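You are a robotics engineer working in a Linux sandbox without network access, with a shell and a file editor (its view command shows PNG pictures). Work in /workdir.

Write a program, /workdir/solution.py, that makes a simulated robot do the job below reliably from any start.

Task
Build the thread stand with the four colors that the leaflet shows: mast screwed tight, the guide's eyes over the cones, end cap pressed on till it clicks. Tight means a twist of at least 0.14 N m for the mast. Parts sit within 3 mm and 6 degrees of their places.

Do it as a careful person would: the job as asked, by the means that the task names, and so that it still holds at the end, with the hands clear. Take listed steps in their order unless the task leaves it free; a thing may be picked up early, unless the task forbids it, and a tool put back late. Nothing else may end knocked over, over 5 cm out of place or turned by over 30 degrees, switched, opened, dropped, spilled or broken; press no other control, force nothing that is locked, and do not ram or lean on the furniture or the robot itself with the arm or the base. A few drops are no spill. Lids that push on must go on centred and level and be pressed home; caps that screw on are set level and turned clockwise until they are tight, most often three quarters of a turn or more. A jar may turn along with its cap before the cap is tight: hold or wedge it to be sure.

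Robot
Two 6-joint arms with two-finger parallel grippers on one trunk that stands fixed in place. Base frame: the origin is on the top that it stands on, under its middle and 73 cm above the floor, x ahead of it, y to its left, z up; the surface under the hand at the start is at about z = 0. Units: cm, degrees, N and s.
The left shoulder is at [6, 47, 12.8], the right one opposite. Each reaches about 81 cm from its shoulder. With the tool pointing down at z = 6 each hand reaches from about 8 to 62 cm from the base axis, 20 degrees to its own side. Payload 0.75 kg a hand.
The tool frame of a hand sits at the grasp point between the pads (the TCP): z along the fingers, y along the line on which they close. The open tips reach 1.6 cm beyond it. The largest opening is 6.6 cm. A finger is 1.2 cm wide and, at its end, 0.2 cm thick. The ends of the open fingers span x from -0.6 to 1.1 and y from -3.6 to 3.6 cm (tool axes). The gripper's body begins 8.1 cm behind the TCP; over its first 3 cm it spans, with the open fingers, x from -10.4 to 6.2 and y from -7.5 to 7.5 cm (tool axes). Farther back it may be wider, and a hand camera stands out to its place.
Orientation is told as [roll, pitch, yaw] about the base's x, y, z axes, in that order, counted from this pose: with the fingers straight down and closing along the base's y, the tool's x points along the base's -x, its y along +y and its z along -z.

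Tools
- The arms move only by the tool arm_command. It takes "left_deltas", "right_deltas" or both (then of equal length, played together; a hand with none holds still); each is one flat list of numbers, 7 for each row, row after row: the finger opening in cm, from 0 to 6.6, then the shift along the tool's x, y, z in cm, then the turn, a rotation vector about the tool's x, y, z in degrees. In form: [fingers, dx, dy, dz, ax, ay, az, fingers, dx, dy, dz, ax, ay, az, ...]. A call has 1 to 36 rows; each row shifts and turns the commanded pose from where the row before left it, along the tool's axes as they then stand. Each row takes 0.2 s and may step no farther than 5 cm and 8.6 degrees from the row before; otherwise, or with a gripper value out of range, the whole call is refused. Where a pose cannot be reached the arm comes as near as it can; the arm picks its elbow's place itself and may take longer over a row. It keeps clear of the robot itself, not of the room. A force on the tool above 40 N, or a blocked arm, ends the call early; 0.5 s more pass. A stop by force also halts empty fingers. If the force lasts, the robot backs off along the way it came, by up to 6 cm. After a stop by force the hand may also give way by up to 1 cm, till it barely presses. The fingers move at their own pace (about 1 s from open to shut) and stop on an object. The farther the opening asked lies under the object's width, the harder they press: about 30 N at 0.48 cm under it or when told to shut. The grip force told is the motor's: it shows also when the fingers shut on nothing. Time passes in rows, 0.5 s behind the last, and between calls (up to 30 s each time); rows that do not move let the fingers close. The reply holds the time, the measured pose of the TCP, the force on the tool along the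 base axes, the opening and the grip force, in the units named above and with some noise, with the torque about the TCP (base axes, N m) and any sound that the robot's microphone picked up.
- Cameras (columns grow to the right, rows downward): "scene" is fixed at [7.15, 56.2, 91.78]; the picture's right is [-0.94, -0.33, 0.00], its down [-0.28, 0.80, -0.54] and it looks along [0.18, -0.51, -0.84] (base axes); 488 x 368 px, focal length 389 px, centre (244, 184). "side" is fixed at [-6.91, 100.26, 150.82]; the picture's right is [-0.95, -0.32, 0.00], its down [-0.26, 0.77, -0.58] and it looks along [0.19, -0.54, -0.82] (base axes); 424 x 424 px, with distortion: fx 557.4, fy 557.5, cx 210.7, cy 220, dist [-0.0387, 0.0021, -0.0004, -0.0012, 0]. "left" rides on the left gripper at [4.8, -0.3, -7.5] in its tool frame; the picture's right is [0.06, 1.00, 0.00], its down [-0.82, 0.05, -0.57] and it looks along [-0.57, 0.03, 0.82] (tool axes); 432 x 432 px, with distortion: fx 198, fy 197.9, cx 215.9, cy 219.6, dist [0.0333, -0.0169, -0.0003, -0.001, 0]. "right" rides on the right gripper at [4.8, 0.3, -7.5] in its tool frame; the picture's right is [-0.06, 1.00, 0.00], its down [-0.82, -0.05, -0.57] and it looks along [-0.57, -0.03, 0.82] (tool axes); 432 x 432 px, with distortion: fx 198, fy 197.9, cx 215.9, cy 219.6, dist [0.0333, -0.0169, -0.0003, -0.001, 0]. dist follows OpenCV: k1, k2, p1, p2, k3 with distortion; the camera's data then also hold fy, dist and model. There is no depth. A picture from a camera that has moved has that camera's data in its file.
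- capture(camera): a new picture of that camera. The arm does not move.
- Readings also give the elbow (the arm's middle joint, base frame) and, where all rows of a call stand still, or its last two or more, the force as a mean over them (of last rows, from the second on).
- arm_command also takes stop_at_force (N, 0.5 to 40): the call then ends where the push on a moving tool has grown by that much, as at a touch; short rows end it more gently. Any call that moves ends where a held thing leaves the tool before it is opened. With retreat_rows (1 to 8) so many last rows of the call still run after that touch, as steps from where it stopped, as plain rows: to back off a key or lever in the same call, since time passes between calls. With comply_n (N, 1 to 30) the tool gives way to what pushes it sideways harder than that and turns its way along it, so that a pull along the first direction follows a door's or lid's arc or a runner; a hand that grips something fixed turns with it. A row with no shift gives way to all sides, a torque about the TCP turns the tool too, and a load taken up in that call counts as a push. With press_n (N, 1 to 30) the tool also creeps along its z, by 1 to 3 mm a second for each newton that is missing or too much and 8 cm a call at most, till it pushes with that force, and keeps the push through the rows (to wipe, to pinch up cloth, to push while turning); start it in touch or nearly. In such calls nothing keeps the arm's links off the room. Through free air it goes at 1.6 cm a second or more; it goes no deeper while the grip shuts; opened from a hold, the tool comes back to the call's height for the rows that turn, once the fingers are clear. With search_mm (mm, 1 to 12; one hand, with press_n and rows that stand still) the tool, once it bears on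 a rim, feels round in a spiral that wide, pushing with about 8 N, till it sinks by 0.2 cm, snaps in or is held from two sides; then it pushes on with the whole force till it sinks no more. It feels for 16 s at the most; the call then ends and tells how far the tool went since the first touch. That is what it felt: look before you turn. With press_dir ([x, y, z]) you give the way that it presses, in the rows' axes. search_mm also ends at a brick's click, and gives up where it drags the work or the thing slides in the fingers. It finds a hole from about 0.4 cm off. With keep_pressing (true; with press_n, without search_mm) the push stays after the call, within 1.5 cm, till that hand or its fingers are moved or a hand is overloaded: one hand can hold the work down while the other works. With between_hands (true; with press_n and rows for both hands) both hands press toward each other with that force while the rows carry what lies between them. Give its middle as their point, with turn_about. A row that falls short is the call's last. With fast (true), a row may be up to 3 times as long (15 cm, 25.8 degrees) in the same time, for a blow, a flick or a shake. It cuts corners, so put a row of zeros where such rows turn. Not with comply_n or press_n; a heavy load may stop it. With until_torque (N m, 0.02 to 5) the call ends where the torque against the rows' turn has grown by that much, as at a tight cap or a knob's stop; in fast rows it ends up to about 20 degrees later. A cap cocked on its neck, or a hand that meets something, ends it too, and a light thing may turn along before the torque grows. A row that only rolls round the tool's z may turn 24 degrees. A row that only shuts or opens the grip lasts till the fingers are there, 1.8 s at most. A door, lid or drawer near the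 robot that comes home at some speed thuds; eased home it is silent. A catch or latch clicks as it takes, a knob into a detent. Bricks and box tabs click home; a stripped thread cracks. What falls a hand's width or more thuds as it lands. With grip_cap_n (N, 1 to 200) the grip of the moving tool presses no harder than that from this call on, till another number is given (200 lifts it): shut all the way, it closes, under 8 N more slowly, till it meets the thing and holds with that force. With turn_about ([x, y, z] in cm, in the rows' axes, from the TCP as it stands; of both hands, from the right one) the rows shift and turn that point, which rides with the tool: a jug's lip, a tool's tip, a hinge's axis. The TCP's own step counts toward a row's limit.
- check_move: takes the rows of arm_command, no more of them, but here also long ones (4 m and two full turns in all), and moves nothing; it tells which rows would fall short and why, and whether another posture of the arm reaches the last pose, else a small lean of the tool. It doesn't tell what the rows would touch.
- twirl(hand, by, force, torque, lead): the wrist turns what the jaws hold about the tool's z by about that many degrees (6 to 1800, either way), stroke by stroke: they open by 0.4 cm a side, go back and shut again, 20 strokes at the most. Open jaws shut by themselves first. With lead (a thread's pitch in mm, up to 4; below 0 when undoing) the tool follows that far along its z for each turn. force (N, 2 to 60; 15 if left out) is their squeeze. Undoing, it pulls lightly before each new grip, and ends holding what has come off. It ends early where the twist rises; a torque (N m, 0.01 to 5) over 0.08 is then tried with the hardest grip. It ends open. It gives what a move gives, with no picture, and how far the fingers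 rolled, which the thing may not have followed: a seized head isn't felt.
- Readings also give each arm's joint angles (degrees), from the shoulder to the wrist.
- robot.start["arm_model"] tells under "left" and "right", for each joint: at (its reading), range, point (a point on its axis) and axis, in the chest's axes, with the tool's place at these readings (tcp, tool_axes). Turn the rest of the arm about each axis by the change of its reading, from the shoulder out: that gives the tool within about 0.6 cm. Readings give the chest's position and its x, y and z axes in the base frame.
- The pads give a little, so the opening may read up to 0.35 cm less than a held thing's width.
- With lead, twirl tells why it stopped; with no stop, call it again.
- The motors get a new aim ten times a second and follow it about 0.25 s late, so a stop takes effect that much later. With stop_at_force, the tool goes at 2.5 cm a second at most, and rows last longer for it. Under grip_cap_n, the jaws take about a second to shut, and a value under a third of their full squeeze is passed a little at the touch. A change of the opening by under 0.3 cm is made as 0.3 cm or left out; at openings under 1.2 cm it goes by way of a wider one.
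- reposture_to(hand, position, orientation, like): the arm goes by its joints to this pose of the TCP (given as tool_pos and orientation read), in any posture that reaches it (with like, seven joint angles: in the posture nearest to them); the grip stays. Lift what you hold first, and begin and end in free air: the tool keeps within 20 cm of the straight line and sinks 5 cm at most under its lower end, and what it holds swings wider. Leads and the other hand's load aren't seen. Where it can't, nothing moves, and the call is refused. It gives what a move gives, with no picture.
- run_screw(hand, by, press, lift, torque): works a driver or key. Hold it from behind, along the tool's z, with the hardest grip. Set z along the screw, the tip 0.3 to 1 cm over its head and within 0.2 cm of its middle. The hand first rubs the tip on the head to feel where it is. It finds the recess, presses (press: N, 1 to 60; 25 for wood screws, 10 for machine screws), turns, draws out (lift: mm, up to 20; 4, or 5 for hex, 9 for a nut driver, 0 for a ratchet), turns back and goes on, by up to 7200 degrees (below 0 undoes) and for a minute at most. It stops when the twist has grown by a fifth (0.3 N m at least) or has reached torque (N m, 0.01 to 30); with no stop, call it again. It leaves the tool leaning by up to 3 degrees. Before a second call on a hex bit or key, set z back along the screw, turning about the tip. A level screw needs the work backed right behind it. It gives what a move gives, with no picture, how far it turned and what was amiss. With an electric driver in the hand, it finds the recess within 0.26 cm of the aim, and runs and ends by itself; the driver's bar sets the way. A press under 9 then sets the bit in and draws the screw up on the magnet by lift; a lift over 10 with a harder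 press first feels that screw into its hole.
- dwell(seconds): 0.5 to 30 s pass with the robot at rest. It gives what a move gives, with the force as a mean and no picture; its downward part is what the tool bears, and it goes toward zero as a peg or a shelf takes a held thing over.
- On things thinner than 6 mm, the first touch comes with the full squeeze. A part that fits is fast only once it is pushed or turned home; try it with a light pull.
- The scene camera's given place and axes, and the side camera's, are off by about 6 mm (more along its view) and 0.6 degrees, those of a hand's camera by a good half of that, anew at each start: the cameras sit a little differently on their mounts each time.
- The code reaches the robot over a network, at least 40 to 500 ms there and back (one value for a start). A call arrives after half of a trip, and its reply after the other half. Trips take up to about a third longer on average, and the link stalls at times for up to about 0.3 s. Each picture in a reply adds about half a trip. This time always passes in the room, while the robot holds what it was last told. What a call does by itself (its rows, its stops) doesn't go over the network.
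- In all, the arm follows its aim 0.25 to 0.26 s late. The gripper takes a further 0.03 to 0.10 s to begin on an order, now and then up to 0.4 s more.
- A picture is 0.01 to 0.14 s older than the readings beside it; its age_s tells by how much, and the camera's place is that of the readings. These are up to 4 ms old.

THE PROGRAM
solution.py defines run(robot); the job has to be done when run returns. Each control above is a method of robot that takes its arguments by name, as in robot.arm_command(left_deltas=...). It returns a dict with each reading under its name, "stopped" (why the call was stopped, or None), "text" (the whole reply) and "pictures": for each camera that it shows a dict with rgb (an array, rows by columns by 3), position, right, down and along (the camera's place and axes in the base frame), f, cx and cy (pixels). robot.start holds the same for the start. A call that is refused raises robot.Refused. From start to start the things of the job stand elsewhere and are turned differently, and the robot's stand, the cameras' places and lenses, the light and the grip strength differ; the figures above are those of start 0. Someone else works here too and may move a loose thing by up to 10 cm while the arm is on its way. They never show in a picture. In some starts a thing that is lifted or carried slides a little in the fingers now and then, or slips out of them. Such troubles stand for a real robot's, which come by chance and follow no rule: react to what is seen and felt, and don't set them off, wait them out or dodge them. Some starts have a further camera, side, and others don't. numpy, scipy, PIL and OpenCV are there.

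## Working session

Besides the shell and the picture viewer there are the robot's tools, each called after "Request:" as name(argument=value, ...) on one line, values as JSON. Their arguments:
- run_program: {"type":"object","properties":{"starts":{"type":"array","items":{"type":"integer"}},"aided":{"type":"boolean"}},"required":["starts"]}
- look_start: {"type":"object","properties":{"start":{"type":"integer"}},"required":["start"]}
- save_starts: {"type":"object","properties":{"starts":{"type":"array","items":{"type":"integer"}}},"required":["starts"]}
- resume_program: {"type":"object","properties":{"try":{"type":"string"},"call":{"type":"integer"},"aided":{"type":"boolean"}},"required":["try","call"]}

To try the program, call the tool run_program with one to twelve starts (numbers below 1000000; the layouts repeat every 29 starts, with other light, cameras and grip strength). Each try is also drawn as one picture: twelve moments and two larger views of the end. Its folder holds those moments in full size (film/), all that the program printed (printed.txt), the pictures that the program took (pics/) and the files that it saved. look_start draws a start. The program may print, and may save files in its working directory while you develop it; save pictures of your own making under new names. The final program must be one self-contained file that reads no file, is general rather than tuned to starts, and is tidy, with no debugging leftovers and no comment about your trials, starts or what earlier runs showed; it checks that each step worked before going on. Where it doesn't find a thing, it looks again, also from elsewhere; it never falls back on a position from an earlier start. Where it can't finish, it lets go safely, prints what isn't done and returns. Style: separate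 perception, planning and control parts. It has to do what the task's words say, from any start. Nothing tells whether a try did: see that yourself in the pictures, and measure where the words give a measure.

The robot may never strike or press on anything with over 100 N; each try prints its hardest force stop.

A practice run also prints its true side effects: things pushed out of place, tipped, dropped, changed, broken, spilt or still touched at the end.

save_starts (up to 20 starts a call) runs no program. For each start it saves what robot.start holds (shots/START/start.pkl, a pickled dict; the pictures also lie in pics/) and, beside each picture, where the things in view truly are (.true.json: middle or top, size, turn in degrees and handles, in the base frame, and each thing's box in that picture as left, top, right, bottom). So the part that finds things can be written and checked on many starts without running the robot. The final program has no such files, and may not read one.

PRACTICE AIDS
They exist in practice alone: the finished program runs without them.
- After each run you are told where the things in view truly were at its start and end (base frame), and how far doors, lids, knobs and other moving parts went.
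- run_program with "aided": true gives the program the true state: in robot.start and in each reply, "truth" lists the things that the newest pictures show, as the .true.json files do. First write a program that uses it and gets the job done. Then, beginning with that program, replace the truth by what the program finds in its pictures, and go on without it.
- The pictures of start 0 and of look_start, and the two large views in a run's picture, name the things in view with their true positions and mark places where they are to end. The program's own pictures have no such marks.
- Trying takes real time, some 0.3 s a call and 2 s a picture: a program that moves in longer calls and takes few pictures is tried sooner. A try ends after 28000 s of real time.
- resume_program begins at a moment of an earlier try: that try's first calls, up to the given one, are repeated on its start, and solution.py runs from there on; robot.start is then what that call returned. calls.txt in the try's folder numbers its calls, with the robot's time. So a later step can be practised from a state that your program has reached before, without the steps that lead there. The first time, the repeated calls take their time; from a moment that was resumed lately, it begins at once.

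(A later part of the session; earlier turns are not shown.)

```bash
cd /workdir && cat src/65_plan.py
```

```text
# ======================================================================================
# Planning: steps, holds and relays
# ======================================================================================
LIFT = 4.0
HOVER = 1.6


class Hold:
    """The tool's pose on a part, the part's width between the pads, and how little it is liked.
    For a snug hold the fingers open less, and may brush what is next to the part."""

    def __init__(self, pose, width, cost=0.0, snug=False):
        self.pose, self.width = pose, width
        self.lean = angle_between(pose.axis, -UP)
        self.cost = cost + (self.lean / 15) ** 2
        spare, self.clearance = (1.1, 0.25) if snug else (2.1, CLEARANCE)
        self.wide, self.loose = min(width + spare, FULL_OPENING), min(width + 1.4, FULL_OPENING)


def held(load, width):
    """The hold that the hand has on its load."""
    pose = load.pose.inverse()
    return Hold(flat_pose(0, 0, 0, 90 - heading(pose.R[:, 1])) @ pose if load.shape.spins else pose, width)


def round_holds(height, width, leans, back=0.0, cost=0.0):
    return [Hold(tool_pose(UP * height, 0, lean) @ Pose((0, 0, -back)), width, cost) for lean in leans]


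def guide_holds(y, width, cost=0.0):
    """Holds across the guide's stem or hub, as low as the finger tips allow. The camera should look
    at it steeply and from the hub's side, or else the bar hides much."""
    holds = []
    for yaw, lean in itertools.product((90, -90), np.radians(range(-40, 41, 10))):
        pose = tool_pose((0, y, 0.25 + 1.6 * np.cos(lean) + 0.65 * abs(np.sin(lean))), yaw, np.degrees(lean))
        flatness = max(0, np.degrees(lean) - 10) / 12
        holds.append(Hold(pose.shifted(pose.axis * [0, -0.6, 0]), width,
                          cost + flatness ** 2 + (1 + flatness) * (yaw == 90)))
    return holds


class Handling:
    """How a sort of part is held and fitted. It meets its pin `entry` above its seat and goes on if it is
    within `play` of it, in a hold that leans by `lean` at most. Set down tipped by up to `slack`, it rights
    itself. `relay` is the cost of setting it down on its way. The holds `across` it, and then the snug ones,
    only serve to shift it when it has fallen where no other hold gets at it."""

    def __init__(self, holds, entry, play, lean, slack, relay=6.0, across=()):
        self.holds, self.across = holds, across
        self.snug = [Hold(hold.pose, hold.width, snug=True) for hold in (*holds, *across)]
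        self.entry, self.play, self.lean, self.slack, self.relay = entry, play, lean, slack, relay


ACROSS = (-110, -95, -80, -68, 68, 80, 95, 110)
CONE_ACROSS = ACROSS + (-125, 125)
HANDLING = {
    HOLDER: Handling(round_holds(2.4, 3.8, (0, 10, 20, 30, 40), 0.2) + round_holds(2.0, 3.9, (-60, 60)),
                     6.2, 0.18, 43, 22,
                     across=round_holds(2.4, 3.8, ACROSS, 0.4) + round_holds(0.3, 5.3, (-142, 142))),
    MAST: Handling(round_holds(19.6, 2.5, (0, 8, 15, 22, 30)), 0.86, 0.11, 36, 0, relay=40.0),
    GUIDE: Handling(guide_holds(-2.9, 1.2) + guide_holds(0.0, 2.6, 3.0), 2.55, 0.14, 50, 0),
    CAP: Handling(round_holds(1.0, 2.1, (0, 10, 20, 30, -55, 55), 1.05), 1.15, 0.16, 38, 22,
                  across=round_holds(1.0, 2.1, ACROSS + (-142, 142), 1.05)),
    **{cone: Handling(round_holds(7.2, 4.4, (0, 10, 20, 30, 40, 48))
                      + round_holds(6.5, 4.4, (-52, -44, 44, 52), cost=1.0), 5.75, 0.5, 58, 8,
                      across=round_holds(6.2, 4.5, CONE_ACROSS, 0.2) + round_holds(3.2, 5.1, CONE_ACROSS, 0.2))
       for cone in CONES.values()},
}
# The low edge of the shut finger tips on the cap's middle (off it, the cap binds); the fingers astride the guide's bar.
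DOME_HOLDS = [Hold(tool_pose(UP * CAP_HEIGHT, yaw, lean) @ Pose((-1.1, 0, -1.6)), 0.0)
              for yaw in range(0, 360, 20) for lean in (10, 20, 30)]
BAR_HOLDS = [Hold(tool_pose((x, -4.9, 1.2), yaw, lean), 1.0)
             for x in (-8.5, 8.5) for yaw in (0, 180) for lean in range(-30, 31, 15)]


class Search:
    """Where a pin may really be, as offsets from where it is seen, after each miss."""
    OFFSETS = block(np.linspace(-0.8, 0.8, 41), np.linspace(-0.8, 0.8, 41), (0,))

    def __init__(self, play):
        self.play, self.odds = play, (1 + np.sum(self.OFFSETS ** 2, 1) / (1.5 * play) ** 2) ** -2

    def missed(self, offset):
        self.odds *= 1 - 0.7 * np.exp(-np.sum((self.OFFSETS - offset)[:, :2] ** 2, 1) / self.play ** 2)

    def likeliest(self):
        return self.OFFSETS[ndimage.gaussian_filter(self.odds.reshape(41, 41), 2.5).argmax()]


class Step:
    """Fitting one part: its seat on the base, and the part that it goes onto."""

    def __init__(self, shape, on_support, support=BASE, support_seat=(0, 0, 0)):
        self.shape, self.on_support, self.support = shape, on_support, support
        self.seat, self.handling = Pose(on_support + support_seat), HANDLING[shape]

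    def stations(self, base):
        """Poses of the part on its pin, from the seat upward."""
        return [base @ self.seat.raised(height) for height in np.arange(0, self.handling.entry, 1.0)]

    def accepts(self, base, pose):
        """Whether a part at this pose sits on the seat."""
        at = (base @ self.seat).inverse() @ pose
        wobble = 0.06 * self.seat.p[2]
        return (np.hypot(*at.p[:2]) < 0.45 + wobble and -0.9 < at.p[2] < (0.8 if self.shape is CAP else 0.45)
                and at.tilt < (4 if self.shape is MAST else 9) and (self.shape.spins or abs(at.yaw) < 2.5))


def assembly_steps(colours):
    """The leaflet's steps in their order. The mast's seat is the start of its thread."""
    mast = BOSS + UP * MAST_SEATED
    return ([Step(HOLDER, pin + UP * 0.1) for pin in PINS]
            + [Step(CONES[colour], pin + UP * 0.55) for colour, pin in zip(colours, PINS)]
            + [Step(MAST, BOSS + UP * MAST_STARTED), Step(GUIDE, UP * COLLAR[1], MAST, mast),
               Step(CAP, UP * HUB_HEIGHT, GUIDE, mast + UP * COLLAR[1])])


def look_alikes(shape, pose, count=24):
    """The poses in which a part looks just as in this one."""
    if not shape.spins:
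        return [pose]
    plain = Pose(pose.p, rot(UP * heading(pose.axis)) @ rot([0, pose.tilt, 0]))
    return [plain @ flat_pose(0, 0, 0, 360 * k / count) for k in range(count)]


def cheapest(options):
    return min(options, key=lambda option: option[0], default=(np.inf,))


class Planner:
    """Finds the easiest way to bring a part to its seat: straight there, or by way of a free spot,
    where it changes hands or holds."""

    def __init__(self, room, arms, step):
        self.room, self.arms, self.step, self.shape = room, arms, step, step.shape
        self.seat = room.one(BASE).pose @ step.seat
        self.candidates = [part for part in room.all(self.shape) if not part.seat]
        self.lone = self.candidates[0] if len(self.candidates) == 1 else None
        self.space = functools.cache(lambda arm, opening, ignore: Space(room, arm, opening, ignore=ignore))
        self.fitting, self.from_spot = functools.cache(self._fitting), functools.cache(self._from_spot)

    def lift(self, pose):
        """The shift that frees a part, also from its pin."""
        on_pin = np.hypot(*self.seat.local(pose.p)[:2]) < 2 and self.seat.local(pose.p)[2] > -1
        return self.seat.axis * (self.step.handling.entry + HOVER) if on_pin else UP * LIFT

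    def taking(self, arm, hold, pose, part, count=24, limit=np.inf):
        """(cost, tool pose) for picking a part up."""
        tools = [alike @ hold.pose for alike in look_alikes(self.shape, pose, count)]
        options = [((pose.tilt > 45) * (angle_between(tool.axis, -UP) / 25) ** 2, tool)
                   for tool in tools if abs(tool.R[2, 1]) < 0.4 and tool.axis[2] < -0.6]
        return self.space(arm, hold.wide, part).best(options, self.lift(pose), limit, hold.clearance)

    def _fitting(self, arm, hold):
        """(cost, tool pose) for putting a held part on its seat."""
        if hold.lean > self.step.handling.lean:
            return np.inf, None
        options = [(hold.cost, alike @ hold.pose) for alike in look_alikes(self.shape, self.seat)]
        return self.space(arm, hold.loose, self.lone).best(options, self.seat.axis * (self.step.handling.entry + HOVER))

    def setting(self, arm, hold, spot, limit):
        """(cost, tool pose) for setting a held part down on a spot, tipped if the hold leans far."""
        tipped = min(self.step.handling.slack, max(0, hold.lean - 36)) * np.sign(hold.pose.axis[0])
        pose = Pose(R=rot([0, tipped, 0]))
        tips = (pose @ hold.pose)(finger_shape(round(hold.loose, 1)).corners)
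        tool = pose.raised(-min(pose(self.shape.corners)[:, 2].min(), tips[:, 2].min() - 0.1)) @ hold.pose
        options = [(hold.cost / 4, alike @ tool) for alike in look_alikes(self.shape, spot, 12)]
        return self.space(arm, hold.loose, self.lone).best(options, UP * LIFT, limit)

    def has_room(self, pose):
        """Whether the part would have even ground under it in this pose, and room all round."""
        outline = pose(self.shape.corners[::3])[:, None] + ring(1.5, 0.0, count=4)
        obstacles = self.space(self.arms[0], FULL_OPENING, self.lone).obstacles
        return (np.ptp(ground_height(self.room.board, outline)) == 0 and outline[..., 0].min() > 9
                and self.shape.distance(pose.local(obstacles)) > 2.0)

    def spots(self):
        """Free upright poses on the board, or on the table before it; the nearest to the seat first."""
        board, yaws = self.room.board, [0] if self.shape.spins else range(0, 360, 30)
        poses = [board @ flat_pose(x, y, 0, yaw)
                 for x in (-21, -18, -9, -6, -3, 0, 3, 6, 9) for y in range(-36, 37, 4) for yaw in yaws]
        poses = [pose.raised(ground_height(board, pose.p) - pose.p[2]) for pose in poses]
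        return sorted(filter(self.has_room, poses), key=lambda pose: flat_distance(pose.p, self.seat.p))

    def finishes(self):
        """The arms and holds that can fit the part, the best first: (cost, arm, hold)."""
        options = [(self.fitting(arm, hold)[0], arm, hold) for arm in self.arms for hold in self.step.handling.holds]
        return sorted((option for option in options if option[0] < np.inf), key=lambda option: option[0])

    def _from_spot(self, spot):
        best = self.finishes[0][0] + 12
        for cost, arm, hold in self.finishes:
            if cost < best:
                best = min(best, cost + self.taking(arm, hold, spot, self.lone, 12, best - cost)[0])
        return best if best < self.finishes[0][0] + 12 else np.inf

    def relaying(self, arm, hold, limit):
        """(cost, tool pose) for setting a held part down so that it gets to its seat from there."""
        best = (np.inf, None)
        floor = self.step.handling.relay + self.finishes[0][0] if self.finishes else np.inf
        for spot in self.spots if floor < limit and hold.lean < 75 else ():
            bound = min(limit, best[0] - 0.5) - floor
            cost, tool = self.setting(arm, hold, spot, bound) if bound > 0 else (np.inf, None)
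            if tool:
                best = cheapest([best, (cost + self.step.handling.relay + self.from_spot(spot), tool)])
        return best

    def destination(self, arm, hold):
        """Where to take a held part: (tool pose, whether that is its seat)."""
        cost, tool = self.fitting(arm, hold)
        relay = self.relaying(arm, hold, cost - 1)
        if min(cost, relay[0]) == np.inf:
            return self.aside(arm, hold), False
        return (relay[1], False) if relay[0] < cost - 1 else (tool, True)

    def laying(self, arm, hold):
        """Tool poses that lay a held part on its side where the usual holds get at it; easy ones first."""
        sides = [pose for pose in rest_poses(self.shape) if 45 < pose.tilt < 135]
        poses = [spot @ side for spot in self.spots[::2] for side in sides if self.has_room(spot @ side)]
        for limit, pose in itertools.product((7, 14), poses):
            tool = self.taking(arm, hold, pose, self.lone, 2, limit)[1]
            if tool and any(self.taking(other, usual, pose, self.lone, 2, limit)[1]
                            for other in self.arms for usual in self.step.handling.holds):
                yield tool

    def restings(self, arm, hold):
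        """Tool poses that set a held part down on any free spot, upright unless it is held across."""
        standing = (self.setting(arm, hold, spot, np.inf)[1] for spot in self.spots if hold.lean < 75)
        return filter(None, itertools.chain(standing, self.laying(arm, hold)))

    def aside(self, arm, hold):
        for tool in self.restings(arm, hold):
            return tool
        raise Trouble(f"there is no room to set the {self.shape.name} down")

    def takes(self, holds, barred):
        """The ways to pick a part up in one of these holds, the best first: (cost, tool pose, part, arm, hold)."""
        takes = [(*self.taking(arm, hold, part.pose, part), part, arm, hold)
                 for part in self.candidates for arm in self.arms for hold in holds if (part, arm, hold) not in barred]
        return sorted((take for take in takes if take[1]), key=lambda take: take[0] + take[4].cost / 4)

    def grasp(self, barred=()):
        """Which part to pick up and how, other than in the barred ways: (part, arm, hold, tool pose)."""
        takes = self.takes(self.step.handling.holds, barred)
        best = cheapest((cost + self.fitting(arm, hold)[0], part, arm, hold, tool)
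                        for cost, tool, part, arm, hold in takes)
        tried = set()
        for cost, tool, part, arm, hold in takes:
            if (arm, hold) not in tried:
                tried.add((arm, hold))
                relay = self.relaying(arm, hold, best[0] - cost - 0.5)[0]
                best = cheapest([best, (cost + relay, part, arm, hold, tool)])
        if best[0] < np.inf:
            return best[1:]
        for holds in (self.step.handling.across, self.step.handling.snug):
            for _, tool, part, arm, hold in self.takes(holds, barred):
                if any(self.restings(arm, Hold(hold.pose, hold.width))):
                    return part, arm, hold, tool
        raise Trouble(f"there is no {self.shape.name} that can be brought to its seat")


def thread_axis(base, mast):
    """The frame that the mast turns in, from where its collar is seen, half way down the thread."""
    collar = base.local(mast(UP * np.mean(COLLAR)))
    return base @ Pose((*collar[:2], BOSS[2] + (MAST_STARTED + MAST_SEATED) / 2))


def strokes(space, axis, hold):
    """The clockwise turns, in steps of 10 degrees, that a hand can make round the mast: lists of tool poses."""
    runs, last = [[]], None
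    for angle in range(0, 720, 10):
        tool = axis @ flat_pose(0, 0, 0, -angle) @ hold
        q = space.posture(tool)
        if q is None or q[2] < 27 or abs(q[3]) > 50 or abs(q[5]) > 160:
            runs, q = runs + [[]], None
        elif last is not None and np.abs(q - last).max() > 30:
            runs.append([tool])
        else:
            runs[-1].append(tool)
        last = q
    return runs


def stroke(space, axis, hold):
    return max(strokes(space, axis, hold), key=len)


def screwing_plan(room, arms, mast):
    """The arm and the hold that turn the mast best: (arm, hold)."""
    options = []
    for arm, hold in itertools.product(arms, round_holds(19.4, 2.5, (0, 4, 8, 12, 16, 22, 30))):
        space = Space(room, arm, hold.wide, ignore=mast)
        tools = stroke(space, mast.pose, hold.pose)
        if len(tools) > 5 and space.backed(tools[len(tools) // 2]):
            worst = max(strain(space.posture(tool) * [1, 1, 1, 1, 1, 0]) for tool in tools)
            options.append((40 / len(tools) + hold.lean / 5 + worst, arm, hold))
    if not options:
        raise Trouble("no hand can turn the mast")
    return cheapest(options)[1:]


def touching_plan(room, arms, part, holds):
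    """The arm and the hold, of these, in which a fitted part is best reached: (arm, hold)."""
    spaces = [Space(room, arm, holds[0].wide, ignore=part) for arm in arms]
    best = cheapest((space.best([(hold.cost, part.pose @ hold.pose)], UP)[0], space.arm, hold)
                    for space in spaces for hold in holds)
    if best[0] == np.inf:
        raise Trouble(f"no hand can reach the {part.shape.name}")
    return best[1:]


def side_views(space, point):
    """Up to three tool poses from which the hand's camera sees a point from close by and from different sides."""
    outward, found = heading(point - space.arm.chain.shoulder), []
    for side in (-70, 0, 70):
        tools = [tool_pose(point, outward + side + turn, lean) @ Pose((-1, 0, -back))
                 for turn in (-20, 0, 20) for lean in (10, 25, 40) for back in (8, 12)]
        options = [(strain(q) + abs(tool.tilt - 155) / 15 + np.linalg.norm(tool.p - point) / 4, tool)
                   for tool in tools for q in [space.posture(tool)] if q is not None and space.gap(q) > 2.5]
        found += cheapest(options)[1:]
    return found


def peeks(space, view, part):
    """Shifts of the hand after which a part shows well past the fingers and their load, and a held
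    mast's socket shows against a plain patch of the base; the best first."""
    def cost(shift):
        points, _ = contour(view, [part.pose(piece) - shift for piece in part.shape.pieces], in_front)
        return np.linalg.norm(shift) - min(len(points), 42) / 3

    def free(shift):
        ways = [space.posture(view.tool.shifted(shift * share)) for share in (0.5, 1.0)]
        return not shift.any() or all(q is not None and space.gap(q) > CLEARANCE for q in ways)

    in_front = blockers(view, [])
    if space.load.shape is MAST:
        behind = backdrop(view, view.tool @ space.load.pose, part.pose)
        shifts = sorted((PLAIN_PATCHES - behind) @ part.pose.R.T, key=cost)
        shifts += [shift + 0.7 * part.pose.R[:, 1] for shift in shifts] + [np.zeros(3)]
    else:
        reaches = (2.0, 4.0) if cost(np.zeros(3)) <= -14 else (1.5, 3.0, 4.5, 6.0, 8.0)
        rings = [ring(reach, 0.0, count=int(3 * reach)) for reach in reaches]
        shifts = sorted(np.vstack([np.zeros(3)] + rings), key=cost)
    return itertools.islice(filter(free, shifts), 5)
```

```bash
cd /workdir && cat src/90_run.py; cat src/20_models.py; ls runs | tail -20; ls runs/058_start170; sed -n 285,320p runs/058_start170/calls.txt | cut -c1-260
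```

```text
def run(robot):
    assembler, troubles = Assembler(robot), (Trouble, robot.Refused)
    steps = None
    try:
        colours = assembler.read_leaflet()
        print("The leaflet shows:", ", ".join(colours))
        steps = assembly_steps(colours)
        while steps:
            assembler.persist(steps[0], troubles)
            steps.pop(0)
        print("The thread stand is built.")
    except troubles as trouble:
        left = "the whole stand" if steps is None else ", ".join(step.shape.name for step in steps)
        print(f"Stopped: {trouble}. Not done: {left}.")
    try:
        assembler.clear_hands(steps[0] if steps else None)
    except troubles as trouble:
        print(f"The hands are not parked: {trouble}.")
# ======================================================================================
# What the parts and the hands look like (cm, each in its own frame, z up from its foot)
# ======================================================================================
def ring(radius, z, x=0.0, y=0.0, count=40):
    angles = np.arange(count) * 2 * np.pi / count
    return np.stack([x + radius * np.cos(angles), y + radius * np.sin(angles), np.full(count, z)], 1)


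def lathe(*profile, x=0.0, y=0.0):
    """Points of a convex body of revolution, from (radius, z) pairs."""
    return np.vstack([ring(radius, z, x, y) for radius, z in profile])


def block(xs, ys, zs):
    return np.array(list(itertools.product(xs, ys, zs)), float)


def surface(pieces):
    """Points spread over convex pieces, under a centimetre apart."""
    points = []
    for piece in pieces:
        for triangle in piece[ConvexHull(piece).simplices]:
            n = int(np.ptp(triangle, axis=0).max() / 0.5) + 1
            a, b = np.triu_indices(n + 1)
            points.append(np.stack([a, b - a, n - b], 1) @ triangle / n)
    points = np.vstack(points)
    return points[np.unique(np.round(points / 0.8), axis=0, return_index=True)[1]]


class Shape:
    """Convex pieces whose outline shows in some materials, and holes (rim, the way it faces).
    `plain` pieces have no colour of their own, at most telling `rims`; `shiny` ones show part of their
    outline; `bulk` only takes up room. `rests` are the tilts at which the thing can lie on level ground."""

    def __init__(self, name, pieces, materials=(), holes=(), plain=(), rims=(), shiny=(), bulk=(),
                 rests=(0,), spins=False):
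        self.name, self.pieces, self.materials, self.plain = name, list(pieces), tuple(materials), [*plain, *shiny]
        self.holes, self.rims, self.shiny, self.rests, self.spins = list(holes), list(rims), list(shiny), rests, spins
        self.solids = self.pieces + self.plain + list(bulk)
        self.corners = np.vstack(self.solids)
        self.middle = (self.corners.min(0) + self.corners.max(0)) / 2

    def faces(self):
        return [np.unique(ConvexHull(piece).equations.round(3), axis=0) for piece in self.solids]

    def cloud(self):
        return surface(self.solids)

    def skin(self):
        """Points on the coloured surface."""
        return surface(self.pieces)

    def distances(self, points, coloured=False):
        """For each point, a lower bound of its distance; negative inside."""
        faces = self.faces[:len(self.pieces)] if coloured else self.faces
        return np.min([(face[:, :3] @ points.T + face[:, 3:]).max(0) for face in faces], axis=0)

    def distance(self, points):
        """The least of these distances, up to 6 cm."""
        near = ((points > self.corners.min(0) - 6) & (points < self.corners.max(0) + 6)).all(1)
        return self.distances(points[near]).min(initial=6.0)


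FINGER_SECTIONS = [(1.6, -0.65, 0.65, 0.25), (-1.5, -0.95, 1.2, 1.3), (-4.5, -1.5, 1.9, 2.8), (-8.1, -2.0, 2.4, 4.2)]
FULL_OPENING = 6.6
PAD = block((-0.6, 0.0, 0.6), (0.0,), np.arange(-1.6, 1.7, 0.4))


@functools.lru_cache(maxsize=None)
def finger_shape(opening):
    """The two fingers and their carriages in the tool's frame."""
    blade = np.vstack([block((x0, x1), (0.0, thick), (z,)) for z, x0, x1, thick in FINGER_SECTIONS])
    carriage = block((-1.0, 2.95), (1.3, 3.1), (-8.1, -5.0))
    return Shape("fingers", [(piece + [0, opening / 2, 0]) * [1, side, 1]
                             for piece in (blade, carriage) for side in (-1, 1)])


HAND_BODY = Shape("hand", [block((-3.5, 3.5), (-7.5, 7.5), (-12.5, -8.1)),
                           block((-10.5, 0.0), (-2.8, 2.8), (-14.0, -8.1)),
                           block((0.0, 6.3), (-2.5, 2.5), (-11.0, -7.0)),
                           block((-3.8, 3.8), (-3.8, 3.8), (-23.0, -12.0))])
TRUNK = Shape("trunk", [lathe((6.0, 0.0), (6.0, 4.0)), lathe((4.0, 4.0), (3.0, 13.0), (1.0, 40.0))])
ARM_FOOT = lathe(*((8.3, z) for z in (-11, -8, -5, -2, 1)))  # points that a hand must keep off, from its shoulder

PLATE_TOP = 1.5
PINS = np.array([(u, -2.55, PLATE_TOP) for u in (-11.25, -3.75, 3.75, 11.25)])
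PIN_LENGTH = 6.3
BOSS = np.array([0.0, 3.75, 2.5])
STUD_LENGTH = 1.7
PLAIN_PATCHES = BOSS + [(-4.0, -1.05, 0), (4.0, -1.05, 0), (0, -3.15, 0), (0, 4.55, 0)]
PLATE_CORNERS = [(13.65, -4.55), (13.65, -0.05), (2.73, 4.52)]
PLATE = np.vstack([lathe((1.35, 0.5), (1.35, PLATE_TOP), x=side * x, y=y)
                   for x, y in PLATE_CORNERS for side in (-1, 1)])
BASE = Shape("base", [PLATE, lathe((1.3, PLATE_TOP), (1.3, BOSS[2]), y=BOSS[1])], ("slate", "black"),
             plain=[lathe((0.4, BOSS[2]), (0.4, BOSS[2] + STUD_LENGTH), y=BOSS[1])],
             shiny=[lathe((0.29, 0.0), (0.29, PIN_LENGTH - 0.25), (0.2, PIN_LENGTH)) + pin for pin in PINS],
             bulk=[block((-12, 12), (-4, 0), (0, 0.5))])

HOLDER_FLANGE = 0.4
HOLDER = Shape("cone holder", [lathe((2.64, 0.0), (2.64, HOLDER_FLANGE)),
                               lathe((2.05, HOLDER_FLANGE), (1.63, 3.55), (1.37, 4.1))],
               ("yellow",), [(ring(0.32, 4.1), UP), (ring(0.32, 0.0), -UP)], rests=(0, 108, 180), spins=True)

THREAD_COLOURS = ("blue", "white", "black", "beige", "red")
CONES = {colour: Shape(colour + " cone", [lathe((2.8, 1.03), (1.86, 9.8))], (colour,), [(ring(0.69, 11.0), UP)],
                       plain=[lathe((2.3, 0.0), (2.2, 1.03)), lathe((1.31, 9.8), (1.19, 11.0))],
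                       rests=(0, 96), spins=True) for colour in THREAD_COLOURS}

SOCKET_HEIGHT, COLLAR = 1.9, (18.25, 19.95)
MAST_LENGTH = 22.5
MAST_STARTED, MAST_SEATED = 0.84, 0.3  # its foot over the boss, at the thread's start and end
MAST = Shape("mast", [lathe((1.25, COLLAR[0]), (1.25, COLLAR[1]))], ("black", "slate"),
             plain=[lathe((0.9, 0.0), (0.9, SOCKET_HEIGHT)), lathe((0.45, SOCKET_HEIGHT), (0.45, COLLAR[0])),
                    lathe((0.4, COLLAR[1]), (0.4, MAST_LENGTH))],
             rims=[(ring(0.9, SOCKET_HEIGHT), UP), (ring(1.27, COLLAR[1] - 0.02), UP)], spins=True)
PEG_BLOCK_TOP = 1.6
PEG_BLOCK = Shape("peg block", [block((-3.0, 3.0), (-3.0, 3.0), (PEG_BLOCK_TOP - 0.01, PEG_BLOCK_TOP))], ("beige",),
                  bulk=[block((-3.0, 3.0), (-3.0, 3.0), (0.0, PEG_BLOCK_TOP))])

HUB_HEIGHT = 1.4
GUIDE = Shape("thread guide",
              [block((-1.3, 1.3), (-1.3, 1.3), (0.0, HUB_HEIGHT)), block((-0.6, 0.6), (-4.9, 0.0), (0.1, 1.3)),
               np.vstack([block((-11.95, 11.95), (-5.4, -4.4), (0.1, 1.3)),
                          block((-11.95, 11.95), (-5.3, -4.5), (0.0, 1.4))])],
              ("white", "slate"), [(ring(0.46, HUB_HEIGHT), UP)],
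              plain=[lathe((0.7, 1.1), (0.7, 1.3), x=x, y=y - BOSS[1]) for x, y, _ in PINS])

CAP_HEIGHT = 2.0
CAP = Shape("end cap", [lathe((1.1, 0.0), (1.1, 1.65), (0.75, 1.86), (0.2, CAP_HEIGHT))], ("black", "slate"),
            rests=(0, 90, 180), spins=True)


def on_leaflet(spots, lift=0.0):
    """Points of the leaning sheet, from (right, up) places on it."""
    right, up = np.moveaxis(np.asarray(spots, float), -1, 0)
    return np.stack([0.5 * up - lift, -right, 0.866 * up], -1)


# The leaflet is known by its two dark drawings of the base. Each cone is drawn in its step and
# in the finished stand, in the order of PINS; bare paper lies beside each drawing.
LEAFLET_PLATES = [[(1.33, 1.85), (1.33, 5.6), (8.3, 8.53), (11.78, 8.53), (18.7, 5.6), (18.7, 1.85)],
                  [(-19.63, 22.0), (-18.9, 23.1), (-13.85, 23.15), (-10.66, 21.83), (-10.66, 21.1), (-11.3, 20.46)]]
LEAFLET = Shape("leaflet", [np.vstack([on_leaflet(plate), on_leaflet(plate, 0.02)]) for plate in LEAFLET_PLATES],
                ("black", "slate"),
                bulk=[np.vstack([block((0.0, 19.8), (-21, 21), (0.0,)), on_leaflet([(-21, 30.6), (21, 30.6)])])])
LEAFLET_CONES = [[(1.99, 24.05), (-12.87, 4.7)], [(3.97, 23.76), (-11.05, 4.4)],
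                 [(16.12, 24.05), (-9.24, 4.07)], [(18.2, 23.65), (-7.48, 3.8)]]
LEAFLET_PAPER = [[(6.5, 24.0), (-15.0, 5.0)], [(6.5, 24.0), (-11.5, 7.2)],
                 [(13.0, 25.8), (-7.5, 7.0)], [(13.0, 25.8), (-5.0, 4.5)]]


class Part:
    """A thing in the room: its shape, where it is believed to be and, once fitted, its seat on the base."""

    def __init__(self, shape, pose):
        self.shape, self.pose, self.seat = shape, pose, None
        self.doubted = self.screwed = False
        self.unseen = 0  # looks in a row that did not show it in the fingers

    @property
    def middle(self):
        return self.pose(self.shape.middle)
053_start4
053_start5
053_start9
054_start4
055_start5
056_start11
057_start23
058_start170
058_start171
058_start172
058_start173
058_start174
058_start175
058_start176
058_start177
058_start178
058_start179
058_start180
059_start170
059_start179
calls.txt
film
film.png
pics
printed.txt
solution.py
285 396.2 s arm_command
286 397.7 s arm_command
287 397.9 s capture
288 399.6 s arm_command
289 399.8 s capture
290 402.8 s arm_command
291 403.8 s arm_command
292 404.7 s arm_command
293 405.6 s arm_command
294 406.5 s arm_command
295 407.4 s arm_command
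296 408.3 s arm_command
297 409.3 s arm_command
298 410.2 s arm_command
299 410.4 s capture
300 411.7 s arm_command
301 412.8 s arm_command
302 413.9 s arm_command
303 414.1 s capture
304 417.8 s arm_command
305 419.0 s arm_command
306 420.5 s arm_command
307 422.4 s arm_command
308 422.6 s capture
309 425.2 s arm_command
310 429.4 s arm_command
311 431.7 s arm_command
312 434.1 s arm_command
313 435.0 s arm_command
314 435.2 s capture
315 435.5 s capture
316 438.2 s arm_command
317 438.4 s capture
318 438.8 s capture
319 444.8 s arm_command
320 445.1 s capture
```

```bash
cd /workdir && cat > solution.py <<'EOF'
import numpy as np
def show(tag, r):
    keys = [k for k in r if k.startswith(("left_", "right_")) and "elbow" not in k]
    print(tag, r.get("clock"), r.get("stopped"), r.get("heard"))
    for k in keys:
        print("   ", k, r[k])
    t = r.get("truth")
    if t:
        items = t if isinstance(t, list) else t.get("things", t)
        print("    truth:", [x for x in (items if isinstance(items, list) else items.items()) if "mast" in str(x)[:80] or "base" in str(x)[:80]])
def run(robot):
    show("start", robot.start)
    print(robot.start["text"][:900])
    r = robot.capture(camera="left")
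    show("cap", {**r, **{}})
    r = robot.capture(camera="right")
    show("cap", r)
    r = robot.capture(camera="scene")
    show("cap", r)
EOF
cat runs/058_start170/printed.txt | head -30
```

```text
The leaflet shows: blue, white, black, beige
mast: the mast is not where it was put
mast: there is no mast that can be brought to its seat
mast: there is no mast that can be brought to its seat
mast: there is no mast that can be brought to its seat
mast: there is no mast that can be brought to its seat
mast: there is no mast that can be brought to its seat
Stopped: gave up on the mast. Not done: mast, thread guide, end cap.
```

Request:
resume_program(try="058_start170", call=304, aided=true)

```text
start 170: the program ran to its end; ended at 419 s after 3 calls; force stops 0; side effects: cs mast is still touched; picture: runs/060_start170/film.png
truly, at the start (base frame, cm): cone stand base middle [29.8, -3.0, 4.8], turned -90.0 degrees; cone holder middle [26.0, 19.0, 3.0], turned -90.0 degrees; cone holder middle [26.0, 27.8, 3.0], turned -90.0 degrees; cone holder middle [34.8, 19.0, 3.0], turned -90.0 degrees; cone holder middle [46.1, 32.1, 3.0], turned -156.0 degrees; blue thread cone middle [45.1, -26.0, 6.1], turned 19.0 degrees; white thread cone middle [26.0, -24.5, 6.1], turned -90.0 degrees; black thread cone middle [34.6, -44.2, 6.1], turned 62.0 degrees; beige thread cone middle [35.0, -24.5, 6.1], turned -90.0 degrees; thread guide middle [43.2, -3.0, 1.6], turned -90.0 degrees; mast middle [27.0, 36.8, 13.8], turned -90.0 degrees; end cap middle [44.9, 38.3, 1.9], turned 91.0 degrees; red thread cone middle [26.0, -33.5, 6.1], turned -90.0 degrees; green work board middle [34.5, -3.0, 0.5], turned -90.0 degrees; leaflet middle [62.4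, 11.6, 13.3], turned -89.0 degrees; peg block middle [27.0, 36.8, 2.5], turned -90.0 degrees
truly, at the end (base frame, cm): cone stand base middle [29.8, -3.0, 4.8], turned -90.0 degrees; cone holder middle [27.3, 0.7, 4.6], turned -107.0 degrees; cone holder middle [27.2, -14.2, 4.6], turned 119.0 degrees; cone holder middle [27.3, 8.3, 4.6], turned -98.0 degrees; cone holder middle [27.3, -6.8, 4.6], turned -166.0 degrees; blue thread cone middle [27.4, 8.2, 8.1], turned 20.0 degrees; white thread cone middle [27.3, 0.7, 8.1], turned -76.0 degrees; black thread cone middle [27.2, -6.8, 8.1], turned 121.0 degrees; beige thread cone middle [27.2, -14.2, 8.1], turned -69.0 degrees; thread guide middle [43.2, -3.0, 1.6], turned -90.0 degrees; mast middle [33.5, -3.2, 15.7], turned -175.0 degrees; end cap middle [44.9, 38.3, 1.9], turned 91.0 degrees; green work board middle [34.5, -3.0, 0.5], turned -90.0 degrees; red thread cone middle [26.0, -33.5, 6.1], turned -90.0 degrees; leaflet middle [62.4, 11.6, 13.3], turned -89.0 degrees
start 417.8 None None
    left_tool_pos [33.27, -3.22, 24.52]
    left_orientation [-0.9, -23.7, -106.9]
    left_contact_force [-8.3, 10.0, -6.3]
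    left_torque [-0.18, 0.02, 0.09]
    left_opening 2.48
    left_gripper_force 28.5
    left_joint angles [54.9, 41.5, 0.0, 25.9, 19.2, 97.7, -47.1]
    right_tool_pos [25.04, -36.51, 33.26]
    right_orientation [-1.9, -1.3, 20.2]
    right_contact_force [-0.3, -0.8, 0.2]
    right_torque [0.03, -0.02, 0.01]
    right_opening 5.99
    right_gripper_force 0.1
    right_joint angles [30.8, -23.8, 0.0, 93.2, -2.2, 109.7, 9.8]
    truth: [{'name': 'cone stand base', 'centre': [29.8, -3.0, 4.8], 'size': [30.0, 11.8, 7.8], 'yaw': -90.0, 'tilt': 0, 'foot_top_z': [0.9, 8.7]}, {'name': 'mast', 'centre': [33.5, -3.2, 15.7], 'size': [2.6, 2.6, 22.5], 'yaw': -175.0, 'tilt': 1, 'foot_top_z': [4.4, 27.0]}]
clock: 417.8
left_tool_pos: [33.27, -3.22, 24.52]
left_orientation: [-0.9, -23.7, -106.9]
left_contact_force: [-8.3, 10.0, -6.3]
left_torque: [-0.18, 0.02, 0.09]
left_opening: 2.48
left_gripper_force: 28.5
left_joint angles: [54.9, 41.5, 0.0, 25.9, 19.2, 97.7, -47.1]
left_elbow: [19.99, 27.08, 31.3]
right_tool_pos: [25.04, -36.51, 33.26]
right_orientation: [-1.9, -1.3, 20.2]
right_contact_force: [-0.3, -0.8, 0.2]
right_torque: [0.03, -0.02, 0.01]
right_opening: 5.99
right_gripper_force: 0.1
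right_joint angles: [30.8, -23.8, 0.0, 93.2, -2.2, 109.7, 9.8]
right_elbow: [0.28, -50.4, 42.69]
left joints allow a turn about the tool's z of: [120.0, -220.0]
chest position: [0.0, -0.01, 12.81]
chest axes: [[1.0, 0.0, 0.0], [0.0, 1.0, 0.0], [0.0, 0.0, 1.0]]
cap None None None
    truth: [{'name': 'cone stand base', 'centre': [29.8, -3.0, 4.8], 'size': [30.0, 11.8, 7.8], 'yaw': -90.0, 'tilt': 0, 'foot_top_z': [0.9, 8.7]}, {'name': 'mast', 'centre': [33.5, -3.2, 15.7], 'size': [2.6, 2.6, 22.5], 'yaw': -175.0, 'tilt': 1, 'foot_top_z': [4.4, 27.0]}]
cap None None None
    truth: [{'name': 'cone stand base', 'centre': [29.8, -3.0, 4.8], 'size': [30.0, 11.8, 7.8], 'yaw': -90.0, 'tilt': 0, 'foot_top_z': [0.9, 8.7]}, {'name': 'mast', 'centre': [33.5, -3.2, 15.7], 'size': [2.6, 2.6, 22.5], 'yaw': -175.0, 'tilt': 1, 'foot_top_z': [4.4, 27.0]}]
cap None None None
    truth: [{'name': 'cone stand base', 'centre': [29.8, -3.0, 4.8], 'size': [30.0, 11.8, 7.8], 'yaw': -90.0, 'tilt': 0, 'foot_top_z': [0.9, 8.7]}, {'name': 'mast', 'centre': [33.5, -3.2, 15.7], 'size': [2.6, 2.6, 22.5], 'yaw': -175.0, 'tilt': 1, 'foot_top_z': [4.4, 27.0]}]
```

Request:
resume_program(try="058_start170", call=302, aided=true)

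```text
start 170: the program ran to its end; ended at 415 s after 3 calls; force stops 0; side effects: cs mast is still touched; picture: runs/061_start170/film.png
truly, at the start (base frame, cm): cone stand base middle [29.8, -3.0, 4.8], turned -90.0 degrees; cone holder middle [26.0, 19.0, 3.0], turned -90.0 degrees; cone holder middle [26.0, 27.8, 3.0], turned -90.0 degrees; cone holder middle [34.8, 19.0, 3.0], turned -90.0 degrees; cone holder middle [46.1, 32.1, 3.0], turned -156.0 degrees; blue thread cone middle [45.1, -26.0, 6.1], turned 19.0 degrees; white thread cone middle [26.0, -24.5, 6.1], turned -90.0 degrees; black thread cone middle [34.6, -44.2, 6.1], turned 62.0 degrees; beige thread cone middle [35.0, -24.5, 6.1], turned -90.0 degrees; thread guide middle [43.2, -3.0, 1.6], turned -90.0 degrees; mast middle [27.0, 36.8, 13.8], turned -90.0 degrees; end cap middle [44.9, 38.3, 1.9], turned 91.0 degrees; red thread cone middle [26.0, -33.5, 6.1], turned -90.0 degrees; green work board middle [34.5, -3.0, 0.5], turned -90.0 degrees; leaflet middle [62.4, 11.6, 13.3], turned -89.0 degrees; peg block middle [27.0, 36.8, 2.5], turned -90.0 degrees
truly, at the end (base frame, cm): cone stand base middle [29.8, -3.0, 4.8], turned -90.0 degrees; cone holder middle [27.3, 0.7, 4.6], turned -107.0 degrees; cone holder middle [27.2, -14.2, 4.6], turned 119.0 degrees; cone holder middle [27.3, 8.3, 4.6], turned -98.0 degrees; cone holder middle [27.3, -6.8, 4.6], turned -166.0 degrees; blue thread cone middle [27.4, 8.2, 8.1], turned 20.0 degrees; white thread cone middle [27.3, 0.7, 8.1], turned -76.0 degrees; black thread cone middle [27.2, -6.8, 8.1], turned 121.0 degrees; beige thread cone middle [27.2, -14.2, 8.1], turned -69.0 degrees; thread guide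 middle [43.2, -3.0, 1.6], turned -90.0 degrees; mast middle [33.6, -3.0, 15.5], turned -125.0 degrees; end cap middle [44.9, 38.3, 1.9], turned 91.0 degrees; green work board middle [34.5, -3.0, 0.5], turned -90.0 degrees; red thread cone middle [26.0, -33.5, 6.1], turned -90.0 degrees; leaflet middle [62.4, 11.6, 13.3], turned -89.0 degrees
start 413.9 None None
    left_tool_pos [33.28, -2.86, 24.08]
    left_orientation [-3.5, -22.0, -55.7]
    left_contact_force [4.1, -8.0, 2.0]
    left_torque [0.18, 0.07, 0.0]
    left_opening 2.48
    left_gripper_force 28.5
    left_joint angles [60.7, 29.7, 0.0, 47.4, 1.7, 80.7, 4.3]
    right_tool_pos [25.04, -36.5, 33.25]
    right_orientation [-1.9, -1.3, 20.2]
    right_contact_force [-0.3, -0.8, 0.2]
    right_torque [0.03, -0.03, 0.01]
    right_opening 5.99
    right_gripper_force 0.1
    right_joint angles [30.8, -23.8, 0.0, 93.2, -2.2, 109.7, 9.8]
    truth: [{'name': 'cone stand base', 'centre': [29.8, -3.0, 4.8], 'size': [30.0, 11.8, 7.8], 'yaw': -90.0, 'tilt': 0, 'foot_top_z': [0.9, 8.7]}, {'name': 'mast', 'centre': [33.6, -3.0, 15.5], 'size': [2.6, 2.6, 22.5], 'yaw': -125.0, 'tilt': 0, 'foot_top_z': [4.2, 26.7]}]
clock: 413.9
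left_tool_pos: [33.28, -2.86, 24.08]
left_orientation: [-3.5, -22.0, -55.7]
left_contact_force: [4.1, -8.0, 2.0]
left_torque: [0.18, 0.07, 0.0]
left_opening: 2.48
left_gripper_force: 28.5
left_joint angles: [60.7, 29.7, 0.0, 47.4, 1.7, 80.7, 4.3]
left_elbow: [15.79, 29.48, 35.9]
right_tool_pos: [25.04, -36.5, 33.25]
right_orientation: [-1.9, -1.3, 20.2]
right_contact_force: [-0.3, -0.8, 0.2]
right_torque: [0.03, -0.03, 0.01]
right_opening: 5.99
right_gripper_force: 0.1
right_joint angles: [30.8, -23.8, 0.0, 93.2, -2.2, 109.7, 9.8]
right_elbow: [0.28, -50.4, 42.69]
left joints allow a turn about the tool's z of: [180.0, -170.0]
chest position: [0.0, -0.01, 12.81]
chest axes: [[1.0, 0.0, 0.0], [0.0, 1.0, 0.0], [0.0, 0.0, 1.0]]
cap None None None
    truth: [{'name': 'cone stand base', 'centre': [29.8, -3.0, 4.8], 'size': [30.0, 11.8, 7.8], 'yaw': -90.0, 'tilt': 0, 'foot_top_z': [0.9, 8.7]}, {'name': 'mast', 'centre': [33.6, -3.0, 15.5], 'size': [2.6, 2.6, 22.5], 'yaw': -125.0, 'tilt': 0, 'foot_top_z': [4.2, 26.7]}]
cap None None None
    truth: [{'name': 'cone stand base', 'centre': [29.8, -3.0, 4.8], 'size': [30.0, 11.8, 7.8], 'yaw': -90.0, 'tilt': 0, 'foot_top_z': [0.9, 8.7]}, {'name': 'mast', 'centre': [33.6, -3.0, 15.5], 'size': [2.6, 2.6, 22.5], 'yaw': -125.0, 'tilt': 0, 'foot_top_z': [4.2, 26.8]}]
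cap None None None
    truth: [{'name': 'cone stand base', 'centre': [29.8, -3.0, 4.8], 'size': [30.0, 11.8, 7.8], 'yaw': -90.0, 'tilt': 0, 'foot_top_z': [0.9, 8.7]}, {'name': 'mast', 'centre': [33.6, -3.0, 15.5], 'size': [2.6, 2.6, 22.5], 'yaw': -125.0, 'tilt': 0, 'foot_top_z': [4.2, 26.8]}]
```

Request:
resume_program(try="058_start170", call=305, aided=true)

```text
start 170: the program ran to its end; ended at 420 s after 3 calls; force stops 0; side effects: cs mast is still touched; picture: runs/062_start170/film.png
truly, at the start (base frame, cm): cone stand base middle [29.8, -3.0, 4.8], turned -90.0 degrees; cone holder middle [26.0, 19.0, 3.0], turned -90.0 degrees; cone holder middle [26.0, 27.8, 3.0], turned -90.0 degrees; cone holder middle [34.8, 19.0, 3.0], turned -90.0 degrees; cone holder middle [46.1, 32.1, 3.0], turned -156.0 degrees; blue thread cone middle [45.1, -26.0, 6.1], turned 19.0 degrees; white thread cone middle [26.0, -24.5, 6.1], turned -90.0 degrees; black thread cone middle [34.6, -44.2, 6.1], turned 62.0 degrees; beige thread cone middle [35.0, -24.5, 6.1], turned -90.0 degrees; thread guide middle [43.2, -3.0, 1.6], turned -90.0 degrees; mast middle [27.0, 36.8, 13.8], turned -90.0 degrees; end cap middle [44.9, 38.3, 1.9], turned 91.0 degrees; red thread cone middle [26.0, -33.5, 6.1], turned -90.0 degrees; green work board middle [34.5, -3.0, 0.5], turned -90.0 degrees; leaflet middle [62.4, 11.6, 13.3], turned -89.0 degrees; peg block middle [27.0, 36.8, 2.5], turned -90.0 degrees
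truly, at the end (base frame, cm): cone stand base middle [29.8, -3.0, 4.8], turned -90.0 degrees; cone holder middle [27.3, 0.7, 4.6], turned -107.0 degrees; cone holder middle [27.2, -14.2, 4.6], turned 119.0 degrees; cone holder middle [27.3, 8.3, 4.6], turned -98.0 degrees; cone holder middle [27.3, -6.8, 4.6], turned -166.0 degrees; blue thread cone middle [27.4, 8.2, 8.1], turned 20.0 degrees; white thread cone middle [27.3, 0.7, 8.1], turned -76.0 degrees; black thread cone middle [27.2, -6.8, 8.1], turned 121.0 degrees; beige thread cone middle [27.2, -14.2, 8.1], turned -69.0 degrees; thread guide middle [43.2, -3.0, 1.6], turned -90.0 degrees; mast middle [33.6, -3.3, 16.6], turned -175.0 degrees; end cap middle [44.9, 38.3, 1.9], turned 91.0 degrees; green work board middle [34.5, -3.0, 0.5], turned -90.0 degrees; red thread cone middle [26.0, -33.5, 6.1], turned -90.0 degrees; leaflet middle [62.4, 11.6, 13.3], turned -89.0 degrees
start 419.0 None None
    left_tool_pos [33.31, -3.18, 25.43]
    left_orientation [-0.1, -24.2, -107.2]
    left_contact_force [-5.2, 7.4, -4.6]
    left_torque [-0.15, -0.01, 0.0]
    left_opening 2.48
    left_gripper_force 28.5
    left_joint angles [54.9, 42.2, 0.0, 22.9, 19.2, 99.1, -46.7]
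    right_tool_pos [25.04, -36.51, 33.26]
    right_orientation [-1.9, -1.3, 20.2]
    right_contact_force [-0.4, -0.8, 0.2]
    right_torque [0.03, -0.02, 0.01]
    right_opening 5.99
    right_gripper_force 0.1
    right_joint angles [30.8, -23.8, 0.0, 93.2, -2.2, 109.7, 9.8]
    truth: [{'name': 'cone stand base', 'centre': [29.8, -3.0, 4.8], 'size': [30.0, 11.8, 7.8], 'yaw': -90.0, 'tilt': 0, 'foot_top_z': [0.9, 8.7]}, {'name': 'mast', 'centre': [33.6, -3.3, 16.6], 'size': [2.6, 2.6, 22.5], 'yaw': -175.0, 'tilt': 1, 'foot_top_z': [5.3, 27.9]}]
clock: 419.0
left_tool_pos: [33.31, -3.18, 25.43]
left_orientation: [-0.1, -24.2, -107.2]
left_contact_force: [-5.2, 7.4, -4.6]
left_torque: [-0.15, -0.01, 0.0]
left_opening: 2.48
left_gripper_force: 28.5
left_joint angles: [54.9, 42.2, 0.0, 22.9, 19.2, 99.1, -46.7]
left_elbow: [20.09, 26.88, 31.0]
right_tool_pos: [25.04, -36.51, 33.26]
right_orientation: [-1.9, -1.3, 20.2]
right_contact_force: [-0.4, -0.8, 0.2]
right_torque: [0.03, -0.02, 0.01]
right_opening: 5.99
right_gripper_force: 0.1
right_joint angles: [30.8, -23.8, 0.0, 93.2, -2.2, 109.7, 9.8]
right_elbow: [0.28, -50.4, 42.69]
left joints allow a turn about the tool's z of: [120.0, -220.0]
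chest position: [0.0, -0.01, 12.81]
chest axes: [[1.0, 0.0, 0.0], [0.0, 1.0, 0.0], [0.0, 0.0, 1.0]]
cap None None None
    truth: [{'name': 'cone stand base', 'centre': [29.8, -3.0, 4.8], 'size': [30.0, 11.8, 7.8], 'yaw': -90.0, 'tilt': 0, 'foot_top_z': [0.9, 8.7]}, {'name': 'mast', 'centre': [33.6, -3.3, 16.6], 'size': [2.6, 2.6, 22.5], 'yaw': -175.0, 'tilt': 1, 'foot_top_z': [5.3, 27.9]}]
cap None None None
    truth: [{'name': 'cone stand base', 'centre': [29.8, -3.0, 4.8], 'size': [30.0, 11.8, 7.8], 'yaw': -90.0, 'tilt': 0, 'foot_top_z': [0.9, 8.7]}, {'name': 'mast', 'centre': [33.6, -3.3, 16.6], 'size': [2.6, 2.6, 22.5], 'yaw': -175.0, 'tilt': 1, 'foot_top_z': [5.3, 27.9]}]
cap None None None
    truth: [{'name': 'cone stand base', 'centre': [29.8, -3.0, 4.8], 'size': [30.0, 11.8, 7.8], 'yaw': -90.0, 'tilt': 0, 'foot_top_z': [0.9, 8.7]}, {'name': 'mast', 'centre': [33.6, -3.3, 16.6], 'size': [2.6, 2.6, 22.5], 'yaw': -175.0, 'tilt': 1, 'foot_top_z': [5.3, 27.9]}]
```

Request:
resume_program(try="058_start170", call=306, aided=true)

```text
start 170: the program ran to its end; ended at 422 s after 3 calls; force stops 0; side effects: cs mast is still touched; picture: runs/063_start170/film.png
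truly, at the start (base frame, cm): cone stand base middle [29.8, -3.0, 4.8], turned -90.0 degrees; cone holder middle [26.0, 19.0, 3.0], turned -90.0 degrees; cone holder middle [26.0, 27.8, 3.0], turned -90.0 degrees; cone holder middle [34.8, 19.0, 3.0], turned -90.0 degrees; cone holder middle [46.1, 32.1, 3.0], turned -156.0 degrees; blue thread cone middle [45.1, -26.0, 6.1], turned 19.0 degrees; white thread cone middle [26.0, -24.5, 6.1], turned -90.0 degrees; black thread cone middle [34.6, -44.2, 6.1], turned 62.0 degrees; beige thread cone middle [35.0, -24.5, 6.1], turned -90.0 degrees; thread guide middle [43.2, -3.0, 1.6], turned -90.0 degrees; mast middle [27.0, 36.8, 13.8], turned -90.0 degrees; end cap middle [44.9, 38.3, 1.9], turned 91.0 degrees; red thread cone middle [26.0, -33.5, 6.1], turned -90.0 degrees; green work board middle [34.5, -3.0, 0.5], turned -90.0 degrees; leaflet middle [62.4, 11.6, 13.3], turned -89.0 degrees; peg block middle [27.0, 36.8, 2.5], turned -90.0 degrees
truly, at the end (base frame, cm): cone stand base middle [29.8, -3.0, 4.8], turned -90.0 degrees; cone holder middle [27.3, 0.7, 4.6], turned -107.0 degrees; cone holder middle [27.2, -14.2, 4.6], turned 119.0 degrees; cone holder middle [27.3, 8.3, 4.6], turned -98.0 degrees; cone holder middle [27.3, -6.8, 4.6], turned -166.0 degrees; blue thread cone middle [27.4, 8.2, 8.1], turned 20.0 degrees; white thread cone middle [27.3, 0.7, 8.1], turned -76.0 degrees; black thread cone middle [27.2, -6.8, 8.1], turned 121.0 degrees; beige thread cone middle [27.2, -14.2, 8.1], turned -69.0 degrees; thread guide middle [43.2, -3.0, 1.6], turned -90.0 degrees; mast middle [34.1, -3.5, 16.3], turned -174.0 degrees; end cap middle [44.9, 38.3, 1.9], turned 91.0 degrees; green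 work board middle [34.5, -3.0, 0.5], turned -90.0 degrees; red thread cone middle [26.0, -33.5, 6.1], turned -90.0 degrees; leaflet middle [62.4, 11.6, 13.3], turned -89.0 degrees
9]
    left_mean force [3.46, -4.98, 2.56]
    left_torque [0.19, 0.03, -0.06]
    left_opening 4.0
    left_gripper_force 0.0
    left_joint angles [54.8, 42.4, 0.0, 23.7, 19.2, 98.5, -46.9]
    right_tool_pos [25.04, -36.52, 33.26]
    right_orientation [-1.9, -1.3, 20.2]
    right_contact_force [0.9, -0.4, 0.7]
    right_mean force [0.41, -0.02, 0.06]
    right_torque [-0.01, -0.02, -0.01]
    right_opening 5.99
    right_gripper_force 0.1
    right_joint angles [30.8, -23.8, 0.0, 93.2, -2.2, 109.7, 9.8]
    truth: [{'name': 'cone stand base', 'centre': [29.8, -3.0, 4.8], 'size': [30.0, 11.8, 7.8], 'yaw': -90.0, 'tilt': 0, 'foot_top_z': [0.9, 8.7]}, {'name': 'mast', 'centre': [34.1, -3.5, 16.3], 'size': [2.6, 2.6, 22.5], 'yaw': -174.0, 'tilt': 2, 'foot_top_z': [5.0, 27.6]}]
clock: 420.5
left_tool_pos: [33.48, -3.29, 24.87]
left_orientation: [-0.4, -24.0, -107.0]
left_contact_force: [5.2, -7.4, 3.9]
left_mean force: [3.46, -4.98, 2.56]
left_torque: [0.19, 0.03, -0.06]
left_opening: 4.0
left_gripper_force: 0.0
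left_joint angles: [54.8, 42.4, 0.0, 23.7, 19.2, 98.5, -46.9]
left_elbow: [20.2, 26.91, 30.99]
right_tool_pos: [25.04, -36.52, 33.26]
right_orientation: [-1.9, -1.3, 20.2]
right_contact_force: [0.9, -0.4, 0.7]
right_mean force: [0.41, -0.02, 0.06]
right_torque: [-0.01, -0.02, -0.01]
right_opening: 5.99
right_gripper_force: 0.1
right_joint angles: [30.8, -23.8, 0.0, 93.2, -2.2, 109.7, 9.8]
right_elbow: [0.31, -50.41, 42.58]
left joints allow a turn about the tool's z of: [120.0, -220.0]
chest position: [0.0, -0.01, 12.81]
chest axes: [[1.0, 0.0, 0.0], [0.0, 1.0, 0.0], [0.0, 0.0, 1.0]]
cap None None None
    truth: [{'name': 'cone stand base', 'centre': [29.8, -3.0, 4.8], 'size': [30.0, 11.8, 7.8], 'yaw': -90.0, 'tilt': 0, 'foot_top_z': [0.9, 8.7]}, {'name': 'mast', 'centre': [34.1, -3.5, 16.3], 'size': [2.6, 2.6, 22.5], 'yaw': -174.0, 'tilt': 2, 'foot_top_z': [5.0, 27.6]}]
cap None None None
    truth: [{'name': 'cone stand base', 'centre': [29.8, -3.0, 4.8], 'size': [30.0, 11.8, 7.8], 'yaw': -90.0, 'tilt': 0, 'foot_top_z': [0.9, 8.7]}, {'name': 'mast', 'centre': [34.1, -3.5, 16.3], 'size': [2.6, 2.6, 22.5], 'yaw': -174.0, 'tilt': 2, 'foot_top_z': [5.0, 27.6]}]
cap None None None
    truth: [{'name': 'cone stand base', 'centre': [29.8, -3.0, 4.8], 'size': [30.0, 11.8, 7.8], 'yaw': -90.0, 'tilt': 0, 'foot_top_z': [0.9, 8.7]}, {'name': 'mast', 'centre': [34.1, -3.5, 16.3], 'size': [2.6, 2.6, 22.5], 'yaw': -174.0, 'tilt': 2, 'foot_top_z': [5.0, 27.6]}]
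```

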